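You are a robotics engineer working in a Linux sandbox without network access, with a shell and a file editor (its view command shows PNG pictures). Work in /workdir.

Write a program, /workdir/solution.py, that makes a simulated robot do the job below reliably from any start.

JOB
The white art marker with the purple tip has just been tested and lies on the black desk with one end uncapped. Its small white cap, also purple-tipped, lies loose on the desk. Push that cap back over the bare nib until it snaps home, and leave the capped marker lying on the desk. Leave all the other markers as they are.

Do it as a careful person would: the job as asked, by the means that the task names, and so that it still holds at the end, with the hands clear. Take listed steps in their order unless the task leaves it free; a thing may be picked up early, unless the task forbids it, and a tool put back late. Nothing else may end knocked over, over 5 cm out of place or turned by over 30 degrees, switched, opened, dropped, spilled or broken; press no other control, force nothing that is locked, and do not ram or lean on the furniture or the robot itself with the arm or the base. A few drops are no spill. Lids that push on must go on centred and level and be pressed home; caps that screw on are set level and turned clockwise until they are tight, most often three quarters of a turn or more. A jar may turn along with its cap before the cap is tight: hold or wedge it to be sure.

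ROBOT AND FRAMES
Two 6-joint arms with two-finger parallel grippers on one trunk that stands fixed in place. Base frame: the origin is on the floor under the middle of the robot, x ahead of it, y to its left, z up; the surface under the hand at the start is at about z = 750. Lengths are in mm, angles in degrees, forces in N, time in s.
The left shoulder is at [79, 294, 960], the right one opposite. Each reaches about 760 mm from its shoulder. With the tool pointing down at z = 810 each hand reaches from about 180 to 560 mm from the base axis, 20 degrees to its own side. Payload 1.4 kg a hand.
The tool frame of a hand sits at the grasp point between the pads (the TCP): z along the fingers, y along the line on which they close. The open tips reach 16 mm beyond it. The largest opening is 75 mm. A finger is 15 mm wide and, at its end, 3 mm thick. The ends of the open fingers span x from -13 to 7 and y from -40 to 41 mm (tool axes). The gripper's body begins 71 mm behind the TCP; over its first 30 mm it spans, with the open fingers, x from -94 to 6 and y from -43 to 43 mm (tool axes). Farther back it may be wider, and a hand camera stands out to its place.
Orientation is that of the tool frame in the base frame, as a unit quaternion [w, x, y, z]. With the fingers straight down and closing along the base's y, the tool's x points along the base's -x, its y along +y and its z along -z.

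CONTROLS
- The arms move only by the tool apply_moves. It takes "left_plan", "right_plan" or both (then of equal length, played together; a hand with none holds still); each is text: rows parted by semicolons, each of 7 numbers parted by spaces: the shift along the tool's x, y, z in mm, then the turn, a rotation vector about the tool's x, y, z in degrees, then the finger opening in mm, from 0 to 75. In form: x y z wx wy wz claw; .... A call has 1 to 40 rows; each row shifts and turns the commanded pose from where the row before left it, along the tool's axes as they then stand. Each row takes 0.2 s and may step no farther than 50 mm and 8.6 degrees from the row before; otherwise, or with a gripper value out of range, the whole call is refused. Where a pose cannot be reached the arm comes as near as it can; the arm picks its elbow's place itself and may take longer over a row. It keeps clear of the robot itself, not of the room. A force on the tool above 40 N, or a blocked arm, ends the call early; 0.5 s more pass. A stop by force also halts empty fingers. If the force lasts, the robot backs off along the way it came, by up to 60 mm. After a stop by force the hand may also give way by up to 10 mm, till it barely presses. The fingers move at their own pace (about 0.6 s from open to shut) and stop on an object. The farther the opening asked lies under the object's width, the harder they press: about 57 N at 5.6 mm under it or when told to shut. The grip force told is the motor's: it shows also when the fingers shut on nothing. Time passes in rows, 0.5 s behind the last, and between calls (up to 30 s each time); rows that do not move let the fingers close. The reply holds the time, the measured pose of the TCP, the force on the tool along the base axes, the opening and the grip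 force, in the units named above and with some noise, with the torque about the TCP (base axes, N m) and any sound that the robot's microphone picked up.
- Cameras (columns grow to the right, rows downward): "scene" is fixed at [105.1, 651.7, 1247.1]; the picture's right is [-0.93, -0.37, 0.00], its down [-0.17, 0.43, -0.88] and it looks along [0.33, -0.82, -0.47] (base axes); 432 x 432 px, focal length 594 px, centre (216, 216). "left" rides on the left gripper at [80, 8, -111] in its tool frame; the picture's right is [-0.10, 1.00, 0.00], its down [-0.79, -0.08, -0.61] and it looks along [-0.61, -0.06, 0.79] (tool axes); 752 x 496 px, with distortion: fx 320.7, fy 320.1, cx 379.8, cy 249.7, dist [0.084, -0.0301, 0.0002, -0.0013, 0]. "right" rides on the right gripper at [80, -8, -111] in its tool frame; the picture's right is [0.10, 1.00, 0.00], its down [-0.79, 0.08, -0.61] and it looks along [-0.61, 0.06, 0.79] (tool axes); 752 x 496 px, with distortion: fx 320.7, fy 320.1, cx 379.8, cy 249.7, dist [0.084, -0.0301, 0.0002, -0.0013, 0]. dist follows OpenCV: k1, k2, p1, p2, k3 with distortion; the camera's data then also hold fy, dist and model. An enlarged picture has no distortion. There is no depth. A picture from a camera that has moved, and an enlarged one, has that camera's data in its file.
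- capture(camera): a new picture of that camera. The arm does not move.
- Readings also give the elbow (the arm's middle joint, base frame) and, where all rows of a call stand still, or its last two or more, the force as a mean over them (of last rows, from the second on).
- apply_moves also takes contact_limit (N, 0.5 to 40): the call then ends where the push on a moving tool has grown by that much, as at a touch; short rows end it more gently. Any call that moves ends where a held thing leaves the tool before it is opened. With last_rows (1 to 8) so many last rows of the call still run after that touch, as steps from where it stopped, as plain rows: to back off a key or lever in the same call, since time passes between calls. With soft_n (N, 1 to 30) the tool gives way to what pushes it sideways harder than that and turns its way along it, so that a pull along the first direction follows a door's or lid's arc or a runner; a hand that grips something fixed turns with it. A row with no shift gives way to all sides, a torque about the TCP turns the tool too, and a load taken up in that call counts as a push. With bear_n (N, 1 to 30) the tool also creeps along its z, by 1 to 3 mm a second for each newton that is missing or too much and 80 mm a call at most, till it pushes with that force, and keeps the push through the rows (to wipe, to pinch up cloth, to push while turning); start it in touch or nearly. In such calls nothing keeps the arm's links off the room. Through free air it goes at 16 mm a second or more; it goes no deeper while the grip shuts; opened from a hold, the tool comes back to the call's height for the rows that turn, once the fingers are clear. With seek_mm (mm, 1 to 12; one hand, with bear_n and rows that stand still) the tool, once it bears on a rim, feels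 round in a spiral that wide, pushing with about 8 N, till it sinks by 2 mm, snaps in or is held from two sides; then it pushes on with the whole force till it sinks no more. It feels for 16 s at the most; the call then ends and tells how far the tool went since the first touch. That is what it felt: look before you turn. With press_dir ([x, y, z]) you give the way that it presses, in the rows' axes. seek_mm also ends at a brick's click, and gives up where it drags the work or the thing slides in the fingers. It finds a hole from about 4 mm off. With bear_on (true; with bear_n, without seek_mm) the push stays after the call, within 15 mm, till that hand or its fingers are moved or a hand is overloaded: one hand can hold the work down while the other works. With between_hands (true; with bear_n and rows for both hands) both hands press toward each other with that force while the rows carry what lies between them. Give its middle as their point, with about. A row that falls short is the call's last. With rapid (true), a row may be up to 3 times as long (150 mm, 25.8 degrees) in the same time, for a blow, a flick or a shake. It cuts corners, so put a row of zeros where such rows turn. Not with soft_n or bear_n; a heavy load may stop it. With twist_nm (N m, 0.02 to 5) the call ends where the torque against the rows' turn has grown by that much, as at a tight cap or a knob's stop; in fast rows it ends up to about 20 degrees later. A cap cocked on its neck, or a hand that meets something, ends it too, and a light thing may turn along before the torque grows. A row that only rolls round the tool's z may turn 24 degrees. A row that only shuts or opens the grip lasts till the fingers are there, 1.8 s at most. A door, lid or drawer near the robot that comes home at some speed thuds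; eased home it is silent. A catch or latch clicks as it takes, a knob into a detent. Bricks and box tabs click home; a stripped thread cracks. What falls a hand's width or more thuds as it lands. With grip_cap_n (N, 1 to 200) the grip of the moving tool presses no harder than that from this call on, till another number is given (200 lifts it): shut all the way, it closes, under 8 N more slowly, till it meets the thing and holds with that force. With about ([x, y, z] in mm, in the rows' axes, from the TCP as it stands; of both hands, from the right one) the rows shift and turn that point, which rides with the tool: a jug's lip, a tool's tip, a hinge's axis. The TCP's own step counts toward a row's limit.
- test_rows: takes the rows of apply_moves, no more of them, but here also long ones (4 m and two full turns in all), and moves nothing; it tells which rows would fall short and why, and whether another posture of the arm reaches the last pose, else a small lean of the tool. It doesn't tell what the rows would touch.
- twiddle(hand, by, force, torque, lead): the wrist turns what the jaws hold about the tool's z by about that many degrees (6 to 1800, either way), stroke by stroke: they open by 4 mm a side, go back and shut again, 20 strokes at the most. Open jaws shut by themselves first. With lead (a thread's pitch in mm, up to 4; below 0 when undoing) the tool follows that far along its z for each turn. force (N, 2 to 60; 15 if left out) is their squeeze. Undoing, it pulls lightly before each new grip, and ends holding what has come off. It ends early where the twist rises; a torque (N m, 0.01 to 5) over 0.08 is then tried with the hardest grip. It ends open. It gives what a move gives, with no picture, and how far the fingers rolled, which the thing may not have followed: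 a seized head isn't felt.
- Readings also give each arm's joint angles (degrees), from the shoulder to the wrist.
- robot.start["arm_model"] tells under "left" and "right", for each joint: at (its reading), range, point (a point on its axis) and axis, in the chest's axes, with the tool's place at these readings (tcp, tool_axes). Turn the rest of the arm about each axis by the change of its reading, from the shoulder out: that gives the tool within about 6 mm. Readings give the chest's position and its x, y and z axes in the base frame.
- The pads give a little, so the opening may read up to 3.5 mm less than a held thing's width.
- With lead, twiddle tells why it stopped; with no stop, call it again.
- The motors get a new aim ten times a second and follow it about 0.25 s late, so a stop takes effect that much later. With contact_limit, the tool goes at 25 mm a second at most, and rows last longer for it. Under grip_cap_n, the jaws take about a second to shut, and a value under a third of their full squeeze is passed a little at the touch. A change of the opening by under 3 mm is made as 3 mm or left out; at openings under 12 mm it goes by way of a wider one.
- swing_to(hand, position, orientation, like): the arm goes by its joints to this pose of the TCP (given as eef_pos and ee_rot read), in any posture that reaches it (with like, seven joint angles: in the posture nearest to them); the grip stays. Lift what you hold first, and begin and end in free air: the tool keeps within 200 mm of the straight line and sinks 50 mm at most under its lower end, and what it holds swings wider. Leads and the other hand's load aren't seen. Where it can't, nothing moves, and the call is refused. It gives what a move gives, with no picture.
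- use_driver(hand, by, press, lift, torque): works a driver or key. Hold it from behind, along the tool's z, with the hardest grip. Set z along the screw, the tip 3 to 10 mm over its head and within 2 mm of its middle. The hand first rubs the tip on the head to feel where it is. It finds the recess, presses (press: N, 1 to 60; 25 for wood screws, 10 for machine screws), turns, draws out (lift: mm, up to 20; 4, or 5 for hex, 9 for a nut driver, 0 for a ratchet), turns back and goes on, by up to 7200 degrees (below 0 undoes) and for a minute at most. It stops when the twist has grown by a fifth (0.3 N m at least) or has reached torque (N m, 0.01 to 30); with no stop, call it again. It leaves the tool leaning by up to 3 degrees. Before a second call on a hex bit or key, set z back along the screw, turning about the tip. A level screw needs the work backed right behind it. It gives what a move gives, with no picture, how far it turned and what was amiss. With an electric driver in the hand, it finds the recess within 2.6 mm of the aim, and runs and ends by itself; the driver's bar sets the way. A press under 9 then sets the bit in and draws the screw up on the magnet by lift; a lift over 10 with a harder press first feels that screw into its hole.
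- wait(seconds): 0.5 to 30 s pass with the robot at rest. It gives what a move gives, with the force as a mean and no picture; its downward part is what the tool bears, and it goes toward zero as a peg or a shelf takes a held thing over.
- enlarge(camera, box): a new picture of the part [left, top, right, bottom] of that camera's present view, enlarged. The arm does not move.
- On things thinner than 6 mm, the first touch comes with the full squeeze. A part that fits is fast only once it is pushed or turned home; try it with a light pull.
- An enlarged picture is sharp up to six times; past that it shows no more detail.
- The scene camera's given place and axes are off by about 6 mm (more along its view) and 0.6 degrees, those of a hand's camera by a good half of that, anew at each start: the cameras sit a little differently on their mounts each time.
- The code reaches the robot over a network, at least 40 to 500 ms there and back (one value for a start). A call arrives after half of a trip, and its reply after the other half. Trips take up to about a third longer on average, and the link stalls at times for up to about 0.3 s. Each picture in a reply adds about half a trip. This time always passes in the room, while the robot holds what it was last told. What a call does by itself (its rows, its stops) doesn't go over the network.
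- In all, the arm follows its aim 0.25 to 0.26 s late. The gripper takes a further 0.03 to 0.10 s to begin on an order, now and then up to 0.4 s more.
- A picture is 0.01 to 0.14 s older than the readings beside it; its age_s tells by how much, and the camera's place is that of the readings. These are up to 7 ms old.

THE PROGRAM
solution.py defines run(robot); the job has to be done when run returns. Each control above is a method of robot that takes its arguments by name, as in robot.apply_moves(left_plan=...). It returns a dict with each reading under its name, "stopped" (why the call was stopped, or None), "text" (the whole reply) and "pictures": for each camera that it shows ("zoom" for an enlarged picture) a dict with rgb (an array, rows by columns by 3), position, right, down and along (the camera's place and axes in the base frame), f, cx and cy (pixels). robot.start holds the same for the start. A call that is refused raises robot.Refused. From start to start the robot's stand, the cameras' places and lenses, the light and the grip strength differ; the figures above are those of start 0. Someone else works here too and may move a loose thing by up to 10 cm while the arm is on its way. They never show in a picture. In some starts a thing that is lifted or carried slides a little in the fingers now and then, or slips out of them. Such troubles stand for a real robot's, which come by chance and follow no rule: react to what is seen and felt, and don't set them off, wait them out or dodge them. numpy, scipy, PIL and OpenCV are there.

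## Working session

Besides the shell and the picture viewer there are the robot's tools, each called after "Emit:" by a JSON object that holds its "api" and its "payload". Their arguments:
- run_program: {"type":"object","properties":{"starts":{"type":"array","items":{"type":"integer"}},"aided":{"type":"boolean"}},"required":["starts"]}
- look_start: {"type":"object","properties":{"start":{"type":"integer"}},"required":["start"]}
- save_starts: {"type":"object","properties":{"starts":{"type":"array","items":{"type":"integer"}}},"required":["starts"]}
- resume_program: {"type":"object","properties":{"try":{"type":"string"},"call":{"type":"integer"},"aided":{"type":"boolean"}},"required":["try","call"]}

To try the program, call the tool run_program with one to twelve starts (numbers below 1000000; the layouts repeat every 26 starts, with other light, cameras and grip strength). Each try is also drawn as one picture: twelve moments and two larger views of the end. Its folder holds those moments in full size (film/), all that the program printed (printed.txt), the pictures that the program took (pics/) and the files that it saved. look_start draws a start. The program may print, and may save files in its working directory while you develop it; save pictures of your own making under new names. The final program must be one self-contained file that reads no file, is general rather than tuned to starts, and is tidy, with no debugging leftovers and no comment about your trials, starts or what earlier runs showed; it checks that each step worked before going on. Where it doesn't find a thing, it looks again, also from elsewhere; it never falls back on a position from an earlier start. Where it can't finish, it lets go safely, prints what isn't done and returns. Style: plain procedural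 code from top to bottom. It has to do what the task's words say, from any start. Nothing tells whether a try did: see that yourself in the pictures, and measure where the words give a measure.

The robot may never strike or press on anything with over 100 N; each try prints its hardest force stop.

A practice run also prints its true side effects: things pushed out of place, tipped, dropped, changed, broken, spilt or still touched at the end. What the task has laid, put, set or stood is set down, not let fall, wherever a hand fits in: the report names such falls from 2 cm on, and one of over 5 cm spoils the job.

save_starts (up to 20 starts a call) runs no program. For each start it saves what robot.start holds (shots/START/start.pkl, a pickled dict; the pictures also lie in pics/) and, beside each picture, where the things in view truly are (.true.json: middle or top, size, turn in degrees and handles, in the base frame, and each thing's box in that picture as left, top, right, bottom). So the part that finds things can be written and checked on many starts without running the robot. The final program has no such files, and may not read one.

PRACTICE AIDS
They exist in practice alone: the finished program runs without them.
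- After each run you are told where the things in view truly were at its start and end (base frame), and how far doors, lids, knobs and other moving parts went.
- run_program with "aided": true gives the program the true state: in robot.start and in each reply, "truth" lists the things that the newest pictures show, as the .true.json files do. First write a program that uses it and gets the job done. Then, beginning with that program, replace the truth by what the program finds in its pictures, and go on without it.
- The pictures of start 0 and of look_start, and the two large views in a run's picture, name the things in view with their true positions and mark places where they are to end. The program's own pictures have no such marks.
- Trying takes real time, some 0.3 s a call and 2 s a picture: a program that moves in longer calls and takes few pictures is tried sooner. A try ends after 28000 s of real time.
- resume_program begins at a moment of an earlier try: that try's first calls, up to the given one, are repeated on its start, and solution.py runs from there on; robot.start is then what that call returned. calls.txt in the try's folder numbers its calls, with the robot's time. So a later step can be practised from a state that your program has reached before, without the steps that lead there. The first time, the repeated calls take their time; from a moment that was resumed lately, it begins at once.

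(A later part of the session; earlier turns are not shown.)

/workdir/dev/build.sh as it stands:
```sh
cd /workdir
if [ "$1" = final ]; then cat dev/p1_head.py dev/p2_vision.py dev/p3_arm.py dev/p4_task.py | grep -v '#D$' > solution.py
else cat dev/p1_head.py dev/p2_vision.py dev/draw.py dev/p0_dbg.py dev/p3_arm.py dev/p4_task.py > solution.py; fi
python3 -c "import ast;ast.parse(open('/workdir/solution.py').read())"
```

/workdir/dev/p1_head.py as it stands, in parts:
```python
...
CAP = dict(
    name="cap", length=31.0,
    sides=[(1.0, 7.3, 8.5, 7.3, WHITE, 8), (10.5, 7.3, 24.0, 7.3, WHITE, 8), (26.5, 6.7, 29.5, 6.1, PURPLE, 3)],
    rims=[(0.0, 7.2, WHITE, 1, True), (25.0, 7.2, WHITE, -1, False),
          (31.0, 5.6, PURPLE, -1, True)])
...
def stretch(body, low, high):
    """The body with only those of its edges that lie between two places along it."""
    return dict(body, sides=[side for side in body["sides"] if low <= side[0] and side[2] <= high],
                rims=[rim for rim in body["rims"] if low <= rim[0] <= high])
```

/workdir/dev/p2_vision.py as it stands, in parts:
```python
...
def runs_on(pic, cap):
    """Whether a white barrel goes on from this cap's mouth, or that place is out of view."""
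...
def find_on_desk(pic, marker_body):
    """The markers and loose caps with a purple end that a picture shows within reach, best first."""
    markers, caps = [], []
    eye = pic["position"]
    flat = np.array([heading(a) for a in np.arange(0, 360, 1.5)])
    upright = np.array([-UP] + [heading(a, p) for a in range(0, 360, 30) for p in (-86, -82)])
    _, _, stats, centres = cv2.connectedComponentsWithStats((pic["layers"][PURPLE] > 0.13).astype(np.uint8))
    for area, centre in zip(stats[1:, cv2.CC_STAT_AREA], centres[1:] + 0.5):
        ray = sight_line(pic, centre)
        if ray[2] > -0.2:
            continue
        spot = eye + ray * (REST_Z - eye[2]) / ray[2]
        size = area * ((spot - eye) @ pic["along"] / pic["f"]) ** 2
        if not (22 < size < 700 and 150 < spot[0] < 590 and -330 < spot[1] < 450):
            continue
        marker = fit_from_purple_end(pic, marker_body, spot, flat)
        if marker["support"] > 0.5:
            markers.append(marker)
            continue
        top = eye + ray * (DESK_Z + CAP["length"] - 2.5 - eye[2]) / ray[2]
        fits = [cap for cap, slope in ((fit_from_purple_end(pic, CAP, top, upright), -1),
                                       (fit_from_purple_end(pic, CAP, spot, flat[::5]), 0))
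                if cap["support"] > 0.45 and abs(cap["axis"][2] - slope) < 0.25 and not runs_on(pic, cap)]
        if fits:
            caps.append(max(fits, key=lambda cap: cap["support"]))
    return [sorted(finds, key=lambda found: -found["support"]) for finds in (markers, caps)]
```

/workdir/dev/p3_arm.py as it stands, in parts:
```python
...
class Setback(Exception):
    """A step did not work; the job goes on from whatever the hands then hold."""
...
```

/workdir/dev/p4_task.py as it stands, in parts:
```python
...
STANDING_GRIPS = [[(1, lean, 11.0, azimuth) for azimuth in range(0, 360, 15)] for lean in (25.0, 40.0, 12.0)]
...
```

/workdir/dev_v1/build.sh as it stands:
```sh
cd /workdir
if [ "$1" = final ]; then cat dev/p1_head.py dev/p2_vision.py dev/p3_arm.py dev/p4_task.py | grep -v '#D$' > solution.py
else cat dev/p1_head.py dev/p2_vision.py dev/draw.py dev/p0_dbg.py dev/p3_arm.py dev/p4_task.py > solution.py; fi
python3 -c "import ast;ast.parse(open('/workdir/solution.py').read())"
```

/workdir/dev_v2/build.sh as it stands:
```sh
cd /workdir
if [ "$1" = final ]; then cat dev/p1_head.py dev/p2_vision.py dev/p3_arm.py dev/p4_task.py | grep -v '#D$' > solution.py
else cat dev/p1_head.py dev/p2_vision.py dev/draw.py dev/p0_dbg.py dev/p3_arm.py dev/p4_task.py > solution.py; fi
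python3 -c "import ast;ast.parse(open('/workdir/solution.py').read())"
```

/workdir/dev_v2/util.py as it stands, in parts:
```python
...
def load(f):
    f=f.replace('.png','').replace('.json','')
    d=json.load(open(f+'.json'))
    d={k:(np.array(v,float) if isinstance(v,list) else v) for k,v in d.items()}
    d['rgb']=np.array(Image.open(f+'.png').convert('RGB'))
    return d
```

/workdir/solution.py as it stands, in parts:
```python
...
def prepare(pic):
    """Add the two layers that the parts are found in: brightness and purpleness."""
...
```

```bash
cd /workdir; sed -n 1,330p dev/p4_task.py
```

```text
# ---------------------------------------------------------------- finding the parts

SURVEY_PLACES = {       # x, y and the camera's side of the hand
    "left": ((335, 130, 180), (425, 130, 180), (340, 10, 150), (360, 290, 180), (280, 100, 180), (450, 230, 150)),
    "right": ((360, -30, 180), (425, -100, 185), (330, 0, 230), (285, -30, 180), (340, -200, 180), (340, 10, 260))}
CLEAR_ON_DESK, CLEAR_IN_HAND = 0.55, 0.45       # the support from which a fit is believed


def is_standing(found):
    return found["axis"][2] < -0.7


def ends_of(body, found):
    return [found["point"], found["point"] - body["length"] * found["axis"]]


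def distance_from(body, found, place):
    """The distance of a place from a part, seen from above."""
    return min(np.linalg.norm((found["point"] - s * found["axis"] - place)[:2])
               for s in np.linspace(0, body["length"], 12))


def park(hand):
    """Take a hand to its own side, out of the other's way; a held part stays near the desk."""
    place = np.array([350.0, -310.0 * hand["sign"], hand["desk"] + (55 if hand["held"] else 150)])
    rotation = hand["pose"][1]
    if rotation[2, 2] > -0.8 or joint_room(hand, place, rotation) < 5:
        rotation = grip_axes(-UP, heading(180), 0)
    if np.linalg.norm(place - hand["pose"][0]) > 20:
        travel(hand, place, rotation, lowest=place[2])


def look_closely(hand, body, expected, spread):
    """Find a part on the desk again in an enlarged picture; None if it is not where expected."""
    pic = take_picture(hand, ends_of(body, expected), spread + 14)
    found = search(pic, body, expected, spread)
    dbg_pic("close", pic, [(body, found)])  #D
    return found if found["support"] > CLEAR_ON_DESK else None


def survey(job, hand, body):
    """Look over the desk for a part, from one place after another."""
    hand["claw"] = OPEN
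    for x, y, azimuth in SURVEY_PLACES[hand["name"]]:
        travel(hand, np.array([x, y, 925.0]), grip_axes(-UP, heading(azimuth), 0), lowest=860)
        pic = take_picture(hand)
        markers, caps = find_on_desk(pic, job["marker"])
        dbg_pic("survey", pic, [(job["marker"], f) for f in markers] + [(CAP, f) for f in caps])  #D
        finds, other_body, others = (caps, job["marker"], markers) if body is CAP else (markers, CAP, caps)
        if others and not holder_of(job, other_body):
            job["on desk"][other_body["name"]] = (other_body, others[0], None)
        for rough in finds:
            found = look_closely(hand, body, rough, 6.0)
            if found:
                return found
    raise Setback("the %s was not found" % body["name"])


def look_again(hand, body, expected, spread):
    found = look_closely(hand, body, expected, spread)
    if found is None:
        raise Setback("the %s is no longer where it was seen" % body["name"])
    return found


def held_pose(hand, tool=None):
    position, rotation = tool or hand["pose"]
    return dict(point=position + rotation @ hand["held"]["point"], axis=rotation @ hand["held"]["axis"])


def track_held(hand, pic, body):
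    """Fit the held part in a picture, and note its place in the fingers anew if it has shifted."""
    expected = held_pose(hand, pic["tool"])
    found = search_in_fingers(pic, body, expected)
    shift = max(np.linalg.norm(found["point"] - expected["point"]), angle_between(found["axis"], expected["axis"]))
    if found["support"] > CLEAR_IN_HAND and shift > 1.2:
        position, rotation = pic["tool"]
        hand["held"].update(point=rotation.T @ (found["point"] - position), axis=rotation.T @ found["axis"])
        log("   held", hand["name"], hand["held"]["point"], hand["held"]["axis"], "lean %.1f" % np.degrees(np.arctan2(*hand["held"]["axis"][[0, 2]])), "shift %.1f" % shift)  #D
    return found


def look_in_hand(hand):
    """See how the part sits in the fingers."""
    body = hand["held"]["body"]
    found = track_held(hand, take_picture(hand, ends_of(body, held_pose(hand)), 24.0), body)
    dbg_pic("inhand", found["pic"], [(body, found)])  #D
    return found


# ---------------------------------------------------------------- picking up and laying down

# A grip is (way, lean, s, azimuth). The way is 1 if the working end points toward the camera and
# -1 if away from it, the lean is the angle between the fingers and the part, s is where the
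# fingertips are, and azimuth is the camera's side for a standing cap, None for a lying part.
# Grips come in groups, the steadiest first.
STANDING_GRIPS = [[(1, lean, 11.0, azimuth) for azimuth in range(0, 360, 15)] for lean in (25.0, 40.0, 12.0)]
CAP_JOIN_GRIPS = [[(1, 60.0, 15.0, None)]] + STANDING_GRIPS
MARKER_JOIN_GRIPS = [[(1, 90.0, 47.0, None)]]
SPARE_PLACES = {"left": ((360, 200), (370, 60), (330, 340)), "right": ((340, -50), (330, 30), (320, -200))}


def carrying_grips(body):
    """Grips that are good enough to move a part."""
    shifts = (0.0,) if body is CAP else (0.0, 30.0)
    return [[(way, lean, body["length"] / 2 + side * shift, None) for way in (1, -1) for side in (1, -1)]
            for lean in (90.0, 75.0, 60.0) for shift in shifts] + STANDING_GRIPS


def grasp_pose(found, grip):
    way, lean, s, azimuth = grip
    if is_standing(found):
        rotation = grip_axes(-UP, heading(azimuth), lean)
        return found["point"] - s * found["axis"] - rotation @ [2.5, 0, 16], rotation
    rotation = grip_axes(way * unit(found["axis"] * [1, 1, 0]), UP, lean)
    return found["point"] - s * found["axis"] - 6.5 * UP - rotation @ [-0.5, 0, 16], rotation


def holder_of(job, body):
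    return next((hand for hand in job["hands"] if hand["held"] and hand["held"]["body"] is body), None)


def neighbours(job, body):
    return [(other, found) for other, found, _ in job["on desk"].values() if other is not body]


def room_at(hand, position, rotation):
    """The least room, in degrees or mm, that the joints and the hand have at a pose and above it."""
    places = [position + height * UP for height in (0, 30, 55)]
    return min(min(joint_room(hand, place, rotation), stand_clearance(place, rotation) - 4,
                   desk_clearance(place, rotation) - 8) for place in places)


def choose_grip(job, hand, body, found, groups):
    """From the first group that has one, the grip with the most room, also between things."""
    def room(grip):
        position, rotation = grasp_pose(found, grip)
        fingers = [position + rotation @ [0, y, 10] for y in (-24, 24)]
        gaps = [distance_from(*near, finger) - 12 for near in neighbours(job, body) for finger in fingers]
        return min([room_at(hand, position, rotation)] + gaps)

    for grips in groups:
        grips = [grip for grip in grips if is_standing(found) == (grip[3] is not None)]
        if grips and max(map(room, grips)) > 5:
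            return max(grips, key=room)
    return None


def grasp(job, hand, body, found, grip):
    """Close in on a part by sight, shut the fingers, lift it and check that it came along."""
    position, rotation = grasp_pose(found, grip)
    hand["claw"] = AJAR
    travel(hand, position + 55 * UP, rotation, lowest=850)
    found = look_again(hand, body, found, 24.0)
    for height in (27, 8, 0, 0, 0) if body is CAP else (27, 0, 0, 0):
        position, rotation = grasp_pose(found, grip)
        miss = np.abs(row_between(hand["pose"], (position, rotation), 0)[:3])
        log("   grasp miss", height, np.array(row_between(hand["pose"], (position, rotation), 0)))  #D
        if (miss < ((1.5, 2.0, 1.5) if body is CAP else (4.0, 4.0, 2.0))).all():
            break
        go(hand, position + height * UP, rotation, pace=12.0, learn=height > 0 or is_standing(found))
        found = look_again(hand, body, found, 6.0)
    set_claw(hand, SHUT)
    if not THINNEST_GRIP < hand["opening"] < THICKEST_GRIP:
        raise Setback("the fingers missed the %s" % body["name"])
    position, rotation = hand["pose"]
    point, axis = rotation.T @ (found["point"] - position), rotation.T @ found["axis"]
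    hand["held"] = dict(body=body, grip=grip, point=point * [1, 0, 1], axis=unit(axis * [1, 0, 1]), usable=True)
    log("   held", hand["name"], hand["held"]["point"], hand["held"]["axis"], "lean %.1f" % np.degrees(np.arctan2(*hand["held"]["axis"][[0, 2]])))  #D
    hand["desk"] = min(end[2] for end in ends_of(body, found)) - (0 if is_standing(found) else 7)
    if body is MARKER and job["home"] is None:
        job["home"] = dict(point=found["point"], axis=unit(found["axis"] * [1, 1, 0]), hand=hand, grip=grip)
    go(hand, position + 30 * UP, rotation, pace=10.0)
    look_in_hand(hand)


def pick_up(job, hand, body, groups):
    """Find a part and take it in one of the grips; False if this hand cannot reach any."""
    park(other_hand(job, hand))
    _, found, laid_by = job["on desk"].pop(body["name"], (None, None, None))
    if laid_by is not hand:
        found = survey(job, hand, body)
        if body is CAPPED and found["axis"] @ job["capped end"] < 0:     # its two ends look alike
            found.update(point=ends_of(body, found)[1], axis=-found["axis"])
    grip = choose_grip(job, hand, body, found, groups)
    log("   grip", hand["name"], body["name"], grip)  #D
    if grip is None:
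        job["on desk"][body["name"]] = (body, found, None)
        return False
    grasp(job, hand, body, found, grip)
    return True


def other_hand(job, hand):
    return job["hands"][hand is job["hands"][0]]


def tool_pose_for(hand, point, axis, camera_side):
    """The tool pose that puts the held part's point and axis there."""
    held = hand["held"]
    own = grip_axes(held["axis"], held["grip"][0] * np.cross([0, 1, 0], held["axis"]), 0)
    rotation = grip_axes(axis, camera_side, 0) @ own.T
    return point - rotation @ held["point"], rotation


def resting_pose(hand, place, axis, camera_side):
    """The tool pose in which the held part, with its middle over a place, just touches the desk."""
    half = hand["held"]["body"]["length"] / 2
    height = hand["desk"] + half * abs(axis[2]) + 7 * np.linalg.norm(axis[:2])
    return tool_pose_for(hand, np.array([place[0], place[1], height]) + half * axis, axis, camera_side)


def release(job, hand):
    if hand["held"]["body"] is CAPPED:
        job["capped end"] = held_pose(hand)["axis"]
    hand["held"] = None


def lay_down(job, hand, place, axis, camera_side=UP):
    """Carry the held part to a place, lower it until the desk stops the hand, and let go."""
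    body = hand["held"]["body"]
    position, rotation = resting_pose(hand, place, axis, camera_side)
    travel(hand, position + 28 * UP, rotation, lowest=position[2] + 38)
    look_in_hand(hand)
    position, rotation = resting_pose(hand, place, axis, camera_side)
    if room_at(hand, position, rotation) < -5:
        raise Setback("the %s has swung in the fingers" % body["name"])
    for depth in range(-12, 37, 4):
        before = hand["pose"][0][2]
        go(hand, position - depth * UP, rotation, pace=8.0, learn=False)
        height = hand["pose"][0][2]
        log("   down", depth, "lag %.1f step %.1f" % (height - position[2] + depth, before - height))  #D
        if height - (position[2] - depth) > 4.0 and before - height < 1.5:
            break
    else:
        raise Setback("the desk was not felt under the %s" % body["name"])
    job["on desk"][body["name"]] = (body, held_pose(hand), hand)
    go(hand, *hand["pose"], learn=False)
    release(job, hand)
    set_claw(hand, AJAR)
    go(hand, hand["pose"][0] + 50 * UP, rotation, pace=15.0)


def lay_aside(job, hand, taker):
    """Set the held part down at a free place, turned so that the taker can grip it either way.
    If it sits too askew for that, it is set down with the fingers straight down."""
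    held = hand["held"]
    plumb = grip_axes(-UP, heading(180), 0)
    choices = []
    for x, y in SPARE_PLACES[taker["name"]]:
        place = np.array([x, y, REST_Z])
        across = unit(np.cross(taker["shoulder"] - place, UP)) * taker["sign"]
        attitudes = [(across, UP), (-across, UP)] + [(-UP, hand["shoulder"] - place)] * (held["body"] is CAP)
        askew = (plumb @ held["axis"], plumb @ np.cross([0, held["grip"][0], 0], held["axis"]))
        free = min([140] + [distance_from(*near, place) for near in neighbours(job, held["body"])])
        choices += [(room_at(hand, *resting_pose(hand, place, *attitude)) > 3, attitude is not askew, free,
                     (place, *attitude)) for attitude in attitudes + [askew]]
    lay_down(job, hand, *max(choices, key=lambda choice: choice[:3])[3])


def fetch(job, hand, body, groups):
    """Get a part into a hand in one of the grips. Where the wrist cannot turn that far or the arm
    cannot reach, the part is first taken some other way and set down at a better place."""
    other = other_hand(job, hand)
    for _ in range(8):
        holder = holder_of(job, body)
        if holder is hand and hand["held"]["usable"] and any(hand["held"]["grip"] in grips for grips in groups):
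            return
        if holder:
            park(other_hand(job, holder))
            lay_aside(job, holder, hand)
        elif not pick_up(job, hand, body, groups + carrying_grips(body)):
            if other["held"]:
                park(hand)
                lay_aside(job, other, other)
            if not pick_up(job, other, body, carrying_grips(body)):
                break
    raise Setback("the %s could not be taken in a useful grip" % body["name"])


# ---------------------------------------------------------------- joining

JOINT_PLACES = ((390, 140), (400, 110), (385, 175))     # of the nib; each gives another background
JOINT_HEIGHT = 82.0
JOINT_AXIS = heading(-80, 24)
CAMERA_ROLL = {"left": 22.0, "right": -57.0}            # about that axis, from straight above
FREE_END = {"left": (37.0, 80.0), "right": (10.0, 26.0)}    # how far a part may stand out of the pads
STAGES = (4.0, -4.0, -11.0, -18.0)                      # gaps from the nib to the cap's mouth


def camera_side(hand):
    sideways = unit(np.cross(UP, JOINT_AXIS))
    roll = np.radians(CAMERA_ROLL[hand["name"]])
    return np.cos(roll) * np.cross(JOINT_AXIS, sideways) + np.sin(roll) * sideways


def joining_pose(hand, point):
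    """The tool pose that puts the working end there, along the joint's axis, if the grip allows."""
    held = hand["held"]
    pose = tool_pose_for(hand, point, -hand["sign"] * JOINT_AXIS, camera_side(hand))
    least, most = FREE_END[hand["name"]]
    if not least < (held["point"] - [0, 0, 12]) @ held["axis"] < most or room_at(hand, *pose) < 0:
        held["usable"] = False
        raise Setback("the %s has shifted too far in the fingers" % held["body"]["name"])
    return pose


def hold_out(hand, point, lowest):
    travel(hand, *joining_pose(hand, point), lowest=lowest)
    if look_in_hand(hand)["support"] < CLEAR_IN_HAND:
        hand["held"]["usable"] = False
        raise Setback("the %s does not show in the fingers" % hand["held"]["body"]["name"])


def view_joint(job, hand, gap, spread):
    """The marker and the cap in one hand's picture. job["skew"] is how far the right arm's
    readings put a place from where the left arm's readings put it."""
    is_left = hand["name"] == "left"
    own = held_pose(hand)
    facing = dict(point=held_pose(other_hand(job, hand))["point"] + hand["sign"] * job["skew"], axis=-own["axis"])
    marker, cap = (own, facing) if is_left else (facing, own)
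    pic = take_picture(hand, ends_of(CAP, cap) + [marker["point"], marker["point"] - 105 * marker["axis"]], 12 + spread)
    bare_part = stretch(MARKER, 1 - gap, 112)
    own_body, facing_body = (bare_part, stretch(CAP, 0, 9)) if is_left else (CAP, bare_part)
    own, facing = track_held(hand, pic, own_body), search(pic, facing_body, facing, spread)
    dbg_pic("joint", pic, [(own_body, own), (facing_body, facing)])  #D
    if min(own["support"], facing["support"]) < CLEAR_IN_HAND:
        raise Setback("the %s camera does not show the cap and the nib clearly" % hand["name"])
    return (own, facing) if is_left else (facing, own)
```

```bash
cd /workdir; sed -n 331,800p dev/p4_task.py
```

```text
def measure_joint(job, cameras, gap, spread):
    """The marker's axis, the mouth's offset from the nib and the cap's tilt from that axis, as the
    right arm reads them. Each view counts mainly across both the axis and its line of sight."""
    views = [view_joint(job, hand, gap, spread) for hand in cameras]
    axis = views[0][0]["axis"]
    offset_weight, offset_sum, tilt_weight, tilt_sum = np.zeros((3, 3)), 0, np.zeros((3, 3)), 0
    for marker, cap in views:
        spin = Rotation.align_vectors([axis], [marker["axis"]])[0].as_matrix()
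        ray = spin @ unit(cap["point"] - cap["pic"]["position"])
        across = unit(np.cross(axis, ray))
        weight = np.outer(across, across) + 0.02 * np.eye(3) - 0.0198 * np.outer(ray, ray)
        offset_weight += weight
        offset_sum += weight @ spin @ (cap["point"] - marker["point"])
        weight = np.outer(across, across) + 0.01 * np.eye(3)
        tilt_weight += weight
        tilt_sum += np.outer(across, across) @ spin @ (-cap["axis"] - marker["axis"])
    offset = np.linalg.solve(offset_weight, offset_sum)
    left, right = job["hands"]
    job["skew"] = held_pose(right)["point"] - offset - held_pose(left)["point"]
    log("JOINT gap %.2f" % (offset @ axis), "lat", offset - (offset @ axis) * axis, "tilt", np.degrees(np.linalg.solve(tilt_weight, tilt_sum)), "skew", job["skew"])  #D
    return axis, offset, np.linalg.solve(tilt_weight, tilt_sum)


def steer_cap(right, axis, offset, tilt, gap):
    """Move the cap so that its mouth is on the marker's axis, gap mm before the nib."""
    position, rotation = right["pose"]
    mouth = held_pose(right)["point"]
    spin = Rotation.from_rotvec(np.cross(tilt, axis)).as_matrix()
    position, rotation = mouth + gap * axis - offset + spin @ (position - mouth), spin @ rotation
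    if room_at(right, position, rotation) < -3:
        right["held"]["usable"] = False
        raise Setback("the right hand cannot bring the cap into line")
    for _ in range(2):
        go(right, position, rotation, pace=6.0)
        if np.linalg.norm(right["pose"][0] - position) < 1.7:
            break


def bring_together(job, place):
    """Hold the marker out, and the cap before its nib and in line with it."""
    left, right = job["hands"]
    nib = np.array([*place, left["desk"] + JOINT_HEIGHT])
    hold_out(left, nib, lowest=0.0)
    go(left, *joining_pose(left, nib))
    aside = nib + 20 * camera_side(right)
    hold_out(right, aside + 90 * JOINT_AXIS, lowest=820.0)
    job["joining"], job["skew"] = True, np.zeros(3)
    go(right, *joining_pose(right, aside + 45 * JOINT_AXIS))
    steer_cap(right, *measure_joint(job, [right], 45.0, 40.0), 20.0)
    steer_cap(right, *measure_joint(job, [right], 20.0, 10.0), 12.0)


def slide_on(job):
    """Slide the cap over the nib in stages, going on only while the two are in line."""
    left, right = job["hands"]
    goal, gap, spread = 12.0, 12.0, 10.0
    for _ in range(16):
        axis, offset, tilt = measure_joint(job, [right, left], goal, spread)
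        progress, gap, spread = gap - offset @ axis, offset @ axis, 4.0
        aside = np.linalg.norm(offset - gap * axis)
        if gap < 0:
            tilt = np.zeros(3)
            if aside > 6:
                raise Setback("the cap has passed beside the nib")
        if aside < 2 and (gap < STAGES[-1] + 1.5 or gap < STAGES[-2] - 2.5 and progress < 1):
            return axis
        if gap > STAGES[0] + 3 or aside < 1.8 and np.linalg.norm(tilt) < np.radians(3):
            goal = next(stage for stage in STAGES if stage < gap - 1.5)
        else:
            goal = gap if gap < -2 else STAGES[0]
        steer_cap(right, axis, offset, tilt, goal)
    raise Setback("the cap would not slide over the nib")


def joint_give(hand, point, force):
    """How far each joint's command must lead for the hand to exert a force at a point."""
    q = joints_for(hand, *hand["pose"])
    position, rotation = pose_for(hand, q)
    local = rotation.T @ (point - position)
    torques = []
    for nudge in np.eye(6) * 0.01:
        moved, turned = pose_for(hand, q + nudge)
        torques.append(force @ (moved + turned @ local - point) / np.radians(0.01) / 1000)
    return np.degrees(np.array(torques) / JOINT_STIFFNESS)


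def press_home(job, axis):
    """Press both hands toward each other, harder step by step, until the cap snaps."""
    left, right = job["hands"]
    pushes = [(hand, joints_for(hand, *hand["command"]), joint_give(hand, held_pose(hand)["point"], way))
              for hand, way in ((left, held_pose(left)["axis"]), (right, -axis))]

    def push(forces):
        return send(*[(hand, [rest + force * give for force in forces]) for hand, rest, give in pushes])

    def spacing():
        return (held_pose(right)["point"] - held_pose(left)["point"]) @ axis

    first, force, heard = spacing(), 0.0, ""
    while force < 32 and "snap" not in heard and first - spacing() < 11 + 0.5 * force:
        heard += push(force + np.array([1, 2, 3, 4, 4.0]))
        force += 4
        log("PRESS", force, "travel %.1f" % (first - spacing()))  #D
    heard += push(np.linspace(force, 0, 2 + int(force / 3))[1:])
    if "snap" not in heard:
        raise Setback("the cap did not snap home")
    right["held"] = None
    note_marker(job, CAPPED)


def note_marker(job, body):
    """From now on the left hand holds the marker with its cap, or again without it."""
    held = job["hands"][0]["held"]
    held.update(body=body, point=held["point"] + (body["length"] - job["marker"]["length"]) * held["axis"])
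    job["marker"] = body


def draw_apart(job):
    """Take the right hand straight back from the nib, with the cap if it is still loose."""
    right = job["hands"][1]
    job["joining"] = False
    if not right["held"]:
        set_claw(right, AJAR)
    go(right, right["pose"][0] + 70 * JOINT_AXIS + 10 * UP, right["pose"][1], pace=12.0)


def check_cap(job):
    """See that the cap has stayed on the marker, now that the right hand has let go."""
    marker = look_in_hand(job["hands"][0])
    cap = fit(marker["pic"], CAP, marker["point"] - CAP["length"] * marker["axis"], -marker["axis"], 2.0, 2.0)
    dbg_pic("check", marker["pic"], [(CAP, cap)])  #D
    if cap["support"] < CLEAR_IN_HAND:
        note_marker(job, MARKER)
        raise Setback("the cap has come off again")


# ---------------------------------------------------------------- the job

def put_back(job):
    """Lay the capped marker where and how it lay, and check it there."""
    home = job["home"]
    hand, axis = home["hand"], home["axis"]
    place = home["point"] + (CAPPED["length"] / 2 - MARKER["length"]) * axis
    park(other_hand(job, hand))
    fetch(job, hand, CAPPED, [[home["grip"]]])
    lay_down(job, hand, place, axis)
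    found = look_again(hand, CAPPED, job["on desk"].pop(CAPPED["name"])[1], 10.0)
    middle = np.mean(ends_of(CAPPED, found), axis=0)
    if np.linalg.norm((middle - place)[:2]) > 25 or angle_between(found["axis"], axis) > 15:
        raise Setback("the capped marker has moved off its place")


def recover(job):
    """After a setback: see what the hands still hold, ease them, and take them clear of the work."""
    reply = job["hands"][0]["robot"].wait(seconds=1.0)
    for hand in job["hands"]:
        note_readings(hand, reply)
        if hand["held"] and hand["opening"] < THINNEST_GRIP:
            release(job, hand)
    send(*[(hand, np.linspace(joints_for(hand, *hand["command"]), joints_for(hand, *hand["pose"]) + hand["sag"], 4))
           for hand in job["hands"]])
    if job["joining"]:
        draw_apart(job)
    for hand in job["hands"]:
        position, rotation = hand["pose"]
        if not hand["held"] and position[2] < DESK_Z + 90:
            set_claw(hand, AJAR)
            go(hand, position + 60 * UP, rotation, pace=15.0)


def let_go_safely(job):
    for hand in job["hands"][::-1]:
        try:
            if hand["held"]:
                lay_aside(job, hand, hand)
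            park(hand)
        except Setback as setback:
            print("The %s hand could not be cleared: %s." % (hand["name"], setback))


def run(robot):
    left, right = new_hand(robot, "left"), new_hand(robot, "right")
    job = {"hands": (left, right), "marker": MARKER, "on desk": {}, "home": None,
           "capped end": JOINT_AXIS, "joining": False, "skew": np.zeros(3)}
    joins, done = 0, False
    for attempt in range(12):
        try:
            if attempt == 0:
                calibrate_camera(left)
                calibrate_camera(right)
            else:
                recover(job)
            if job["marker"] is MARKER:
                fetch(job, left, MARKER, MARKER_JOIN_GRIPS)
                fetch(job, right, CAP, CAP_JOIN_GRIPS)
                fetch(job, left, MARKER, MARKER_JOIN_GRIPS)     # in case it was laid aside meanwhile
                joins += 1
                bring_together(job, JOINT_PLACES[(joins - 1) % len(JOINT_PLACES)])
                press_home(job, slide_on(job))
                draw_apart(job)
                check_cap(job)
            put_back(job)
            done = True
            break
        except Setback as setback:
            log("SETBACK", setback)  #D
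            print("t=%.0f" % DBG["t"], end=" ")  #D
            print("Trying again: %s." % setback)
    let_go_safely(job)
    if done:
        print("The cap is home and the marker lies on the desk.")
    elif job["marker"] is CAPPED:
        print("Not done: the cap is home, but the marker is not back in its place.")
    else:
        print("Not done: the cap is not on the marker.")
```

```bash
cd /workdir; cp -r dev dev_v3; python3 - <<'E'
import re
p='dev/p4_task.py'; s=open(p).read()
old='''    shifts = (0.0,) if body is CAP else (0.0, 30.0)
    return [[(way, lean, body["length"] / 2 + side * shift, None) for way in (1, -1) for side in (1, -1)]
            for lean in (90.0, 75.0, 60.0) for shift in shifts] + STANDING_GRIPS
'''
new='''    shifts = (0.0,) if body is CAP else (12.0, 32.0, -20.0)
    return [[(way, lean, body["length"] / 2 - way * shift, None) for way in (1, -1)]
            for lean in (90.0, 75.0, 60.0) for shift in shifts] + STANDING_GRIPS
'''
assert old in s; s=s.replace(old,new)
old='''    own_body, facing_body = (bare_part, stretch(CAP, 0, 9)) if is_left else (CAP, bare_part)
'''
new='''    cap_part = stretch(CAP, 0, 9) if is_left else stretch(CAP, 1, 31) if gap < 0 else CAP
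    own_body, facing_body = (bare_part, cap_part) if is_left else (cap_part, bare_part)
'''
assert old in s; s=s.replace(old,new)
old='''            if found:
                return found
    raise Setback("the %s was not found" % body["name"])
'''
new='''            if found and not (body is CAP and runs_on(found["pic"], found)):
                return found
    raise Setback("the %s was not found" % body["name"])
'''
assert old in s; s=s.replace(old,new)
open(p,'w').write(s)
p='dev/p2_vision.py'; s=open(p).read()
s=s.replace('if cap["support"] > 0.45 and abs','if cap["support"] > 0.5 and abs')
open(p,'w').write(s)
E
ls runs | tail -12; ls runs/010_start2 | head -100 | tr '\n' ' '; cat dev/supports.py; cat dev/draw.py
```

```text
008_start4
008_start5
008_start6
008_start8
009_start4
009_start5
010_start10
010_start11
010_start2
010_start6
010_start8
010_start9
calls.txt film film.png log.txt ov_001_survey.jpg ov_002_close.jpg ov_003_close.jpg ov_004_close.jpg ov_005_close.jpg ov_006_inhand.jpg ov_007_inhand.jpg ov_008_close.jpg ov_009_close.jpg ov_010_close.jpg ov_011_inhand.jpg ov_012_survey.jpg ov_013_close.jpg ov_014_close.jpg ov_015_close.jpg ov_016_close.jpg ov_017_close.jpg ov_018_close.jpg ov_019_close.jpg ov_020_inhand.jpg ov_021_inhand.jpg ov_022_inhand.jpg ov_023_joint.jpg ov_024_joint.jpg ov_025_joint.jpg ov_026_joint.jpg ov_027_joint.jpg ov_028_joint.jpg ov_029_joint.jpg ov_030_joint.jpg ov_031_joint.jpg ov_032_joint.jpg ov_033_joint.jpg ov_034_joint.jpg ov_035_inhand.jpg ov_036_check.jpg ov_037_inhand.jpg ov_038_close.jpg ov_039_close.jpg ov_040_close.jpg ov_041_close.jpg ov_042_inhand.jpg ov_043_inhand.jpg ov_044_close.jpg pics pk_001_survey.pkl pk_002_close.pkl pk_003_close.pkl pk_004_close.pkl pk_005_close.pkl pk_006_inhand.pkl pk_007_inhand.pkl pk_008_close.pkl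 pk_009_close.pkl pk_010_close.pkl pk_011_inhand.pkl pk_012_survey.pkl pk_013_close.pkl pk_014_close.pkl pk_015_close.pkl pk_016_close.pkl pk_017_close.pkl pk_018_close.pkl pk_019_close.pkl pk_020_inhand.pkl pk_021_inhand.pkl pk_022_inhand.pkl pk_023_joint.pkl pk_024_joint.pkl pk_025_joint.pkl pk_026_joint.pkl pk_027_joint.pkl pk_028_joint.pkl pk_029_joint.pkl pk_030_joint.pkl pk_031_joint.pkl pk_032_joint.pkl pk_033_joint.pkl pk_034_joint.pkl pk_035_inhand.pkl pk_036_check.pkl pk_037_inhand.pkl pk_038_close.pkl pk_039_close.pkl pk_040_close.pkl pk_041_close.pkl pk_042_inhand.pkl pk_043_inhand.pkl pk_044_close.pkl printed.txt solution.py import re,sys,glob,collections,numpy as np
D=collections.defaultdict(list)
for pat in sys.argv[1:]:
  for f in sorted(glob.glob('/workdir/runs/%s/log.txt'%pat)):
    for l in open(f):
        m=re.match(r'   pic (\d+) (\w+) ',l)
        if m:
            for i,(n,s) in enumerate(re.findall(r"\('([a-z ]+)', '([\d.]+)'",l)):
                D[(m[2],n,i if m[2]=='joint' else 0)].append((float(s),f.split('/')[3]+':'+m[1]))
for k,v in sorted(D.items()):
    v.sort(); print(k,len(v),'median %.2f'%v[len(v)//2][0],'lowest',v[:4])
def overlay(pic, items, scale=1):
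    im = pic["rgb"].copy()
    if scale != 1: im = cv2.resize(im, None, fx=scale, fy=scale, interpolation=cv2.INTER_CUBIC)
    for body, f in items:
        sh = outline(body, f["point"], f["axis"], pic["position"])
        X = sh["points"] + (sh["lobes"] @ f["lobes"])[:, None] * sh["normals"]
        for uv, ok in zip(project(pic, X) * scale, f["held"]):
            cv2.circle(im, (int(np.clip(uv[0],-999,9999)), int(np.clip(uv[1],-999,9999))), 2, (0, 255, 0) if ok else (255, 0, 0), -1)
    return im
```

```bash
cd /workdir; bash dev/build.sh; cat > /tmp/t_runs_on.py <<'E'
import sys,glob,pickle,os
os.chdir('/tmp'); sys.path.insert(0,'/workdir')
import solution as S, numpy as np
for d in sorted(glob.glob('/workdir/runs/0[01][089]_start*')):
    fs=sorted(glob.glob(d+'/pk_*.pkl'))
    for i,f in enumerate(fs):
        if 'survey' in f and i+1<len(fs) and 'close' in fs[i+1]:
            pic,items=pickle.load(open(fs[i+1],'rb'))
            b,found=items[0]
            if b['name']=='cap':
                pic=S.prepare(pic)
                print(fs[i+1][14:], '%.2f'%found['support'], S.runs_on(pic,found))
E
python3 /tmp/t_runs_on.py; cat runs/010_start2/calls.txt | head -150 | cut -c1-140
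```

```text
008_start2/pk_017_close.pkl 0.93 False
008_start3/pk_015_close.pkl 0.86 False
008_start4/pk_013_close.pkl 0.92 False
008_start5/pk_013_close.pkl 0.93 False
008_start6/pk_014_close.pkl 0.90 False
008_start8/pk_013_close.pkl 0.93 False
010_start10/pk_015_close.pkl 1.00 False
010_start11/pk_014_close.pkl 0.98 False
010_start2/pk_013_close.pkl 0.96 False
010_start6/pk_013_close.pkl 1.00 False
010_start8/pk_014_close.pkl 0.99 False
010_start9/pk_013_close.pkl 1.00 False
1 7.5 s apply_moves
2 7.7 s enlarge
3 15.1 s apply_moves
4 15.3 s enlarge
5 21.7 s apply_moves
6 28.2 s apply_moves
7 28.5 s capture
8 29.2 s enlarge
9 31.6 s apply_moves
10 31.9 s enlarge
11 33.9 s apply_moves
12 34.2 s enlarge
13 36.0 s apply_moves
14 36.2 s enlarge
15 38.0 s apply_moves
16 39.8 s apply_moves
17 40.0 s enlarge
18 48.5 s apply_moves
19 48.7 s enlarge
20 50.4 s apply_moves
21 51.3 s apply_moves
22 52.3 s apply_moves
23 53.3 s apply_moves
24 54.4 s apply_moves
25 55.4 s apply_moves
26 57.1 s apply_moves
27 59.1 s apply_moves
28 67.9 s apply_moves
29 71.2 s apply_moves
30 71.5 s enlarge
31 73.3 s apply_moves
32 73.6 s enlarge
33 75.3 s apply_moves
34 75.6 s enlarge
35 77.4 s apply_moves
36 79.1 s apply_moves
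37 79.4 s enlarge
38 82.1 s apply_moves
39 86.1 s apply_moves
40 86.3 s capture
41 86.8 s enlarge
42 93.4 s apply_moves
43 93.7 s enlarge
44 95.5 s apply_moves
45 95.7 s enlarge
46 97.3 s apply_moves
47 97.5 s enlarge
48 98.9 s apply_moves
49 99.1 s enlarge
50 100.3 s apply_moves
51 100.5 s enlarge
52 101.7 s apply_moves
53 101.9 s enlarge
54 103.7 s apply_moves
55 105.5 s apply_moves
56 105.7 s enlarge
57 109.4 s apply_moves
58 109.7 s enlarge
59 110.8 s apply_moves
60 119.4 s apply_moves
61 119.7 s enlarge
62 121.3 s apply_moves
63 121.6 s enlarge
64 124.9 s apply_moves
65 125.1 s enlarge
66 126.5 s apply_moves
67 126.8 s enlarge
68 127.2 s enlarge
69 128.6 s apply_moves
70 129.6 s apply_moves
71 129.8 s enlarge
72 130.3 s enlarge
73 131.7 s apply_moves
74 131.9 s enlarge
75 132.4 s enlarge
76 134.1 s apply_moves
77 134.3 s enlarge
78 134.8 s enlarge
79 136.2 s apply_moves
80 136.5 s enlarge
81 137.0 s enlarge
82 139.0 s apply_moves
83 140.8 s apply_moves
84 142.5 s apply_moves
85 144.3 s apply_moves
86 146.1 s apply_moves
87 148.8 s apply_moves
88 149.1 s enlarge
89 157.7 s apply_moves
90 160.8 s apply_moves
91 161.1 s enlarge
92 162.6 s apply_moves
93 163.7 s apply_moves
94 164.7 s apply_moves
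95 165.8 s apply_moves
96 166.8 s apply_moves
97 168.7 s apply_moves
98 170.7 s apply_moves
99 179.5 s apply_moves
100 182.7 s apply_moves
101 182.9 s enlarge
102 184.9 s apply_moves
103 185.2 s enlarge
104 186.9 s apply_moves
105 187.2 s enlarge
106 188.4 s apply_moves
107 188.6 s enlarge
108 190.4 s apply_moves
109 192.2 s apply_moves
110 192.4 s enlarge
111 200.4 s apply_moves
112 200.6 s enlarge
113 202.1 s apply_moves
114 203.1 s apply_moves
115 204.3 s apply_moves
116 205.5 s apply_moves
117 206.8 s apply_moves
118 208.2 s apply_moves
119 209.2 s apply_moves
120 210.8 s apply_moves
121 212.8 s apply_moves
122 213.0 s enlarge
123 216.6 s apply_moves
```

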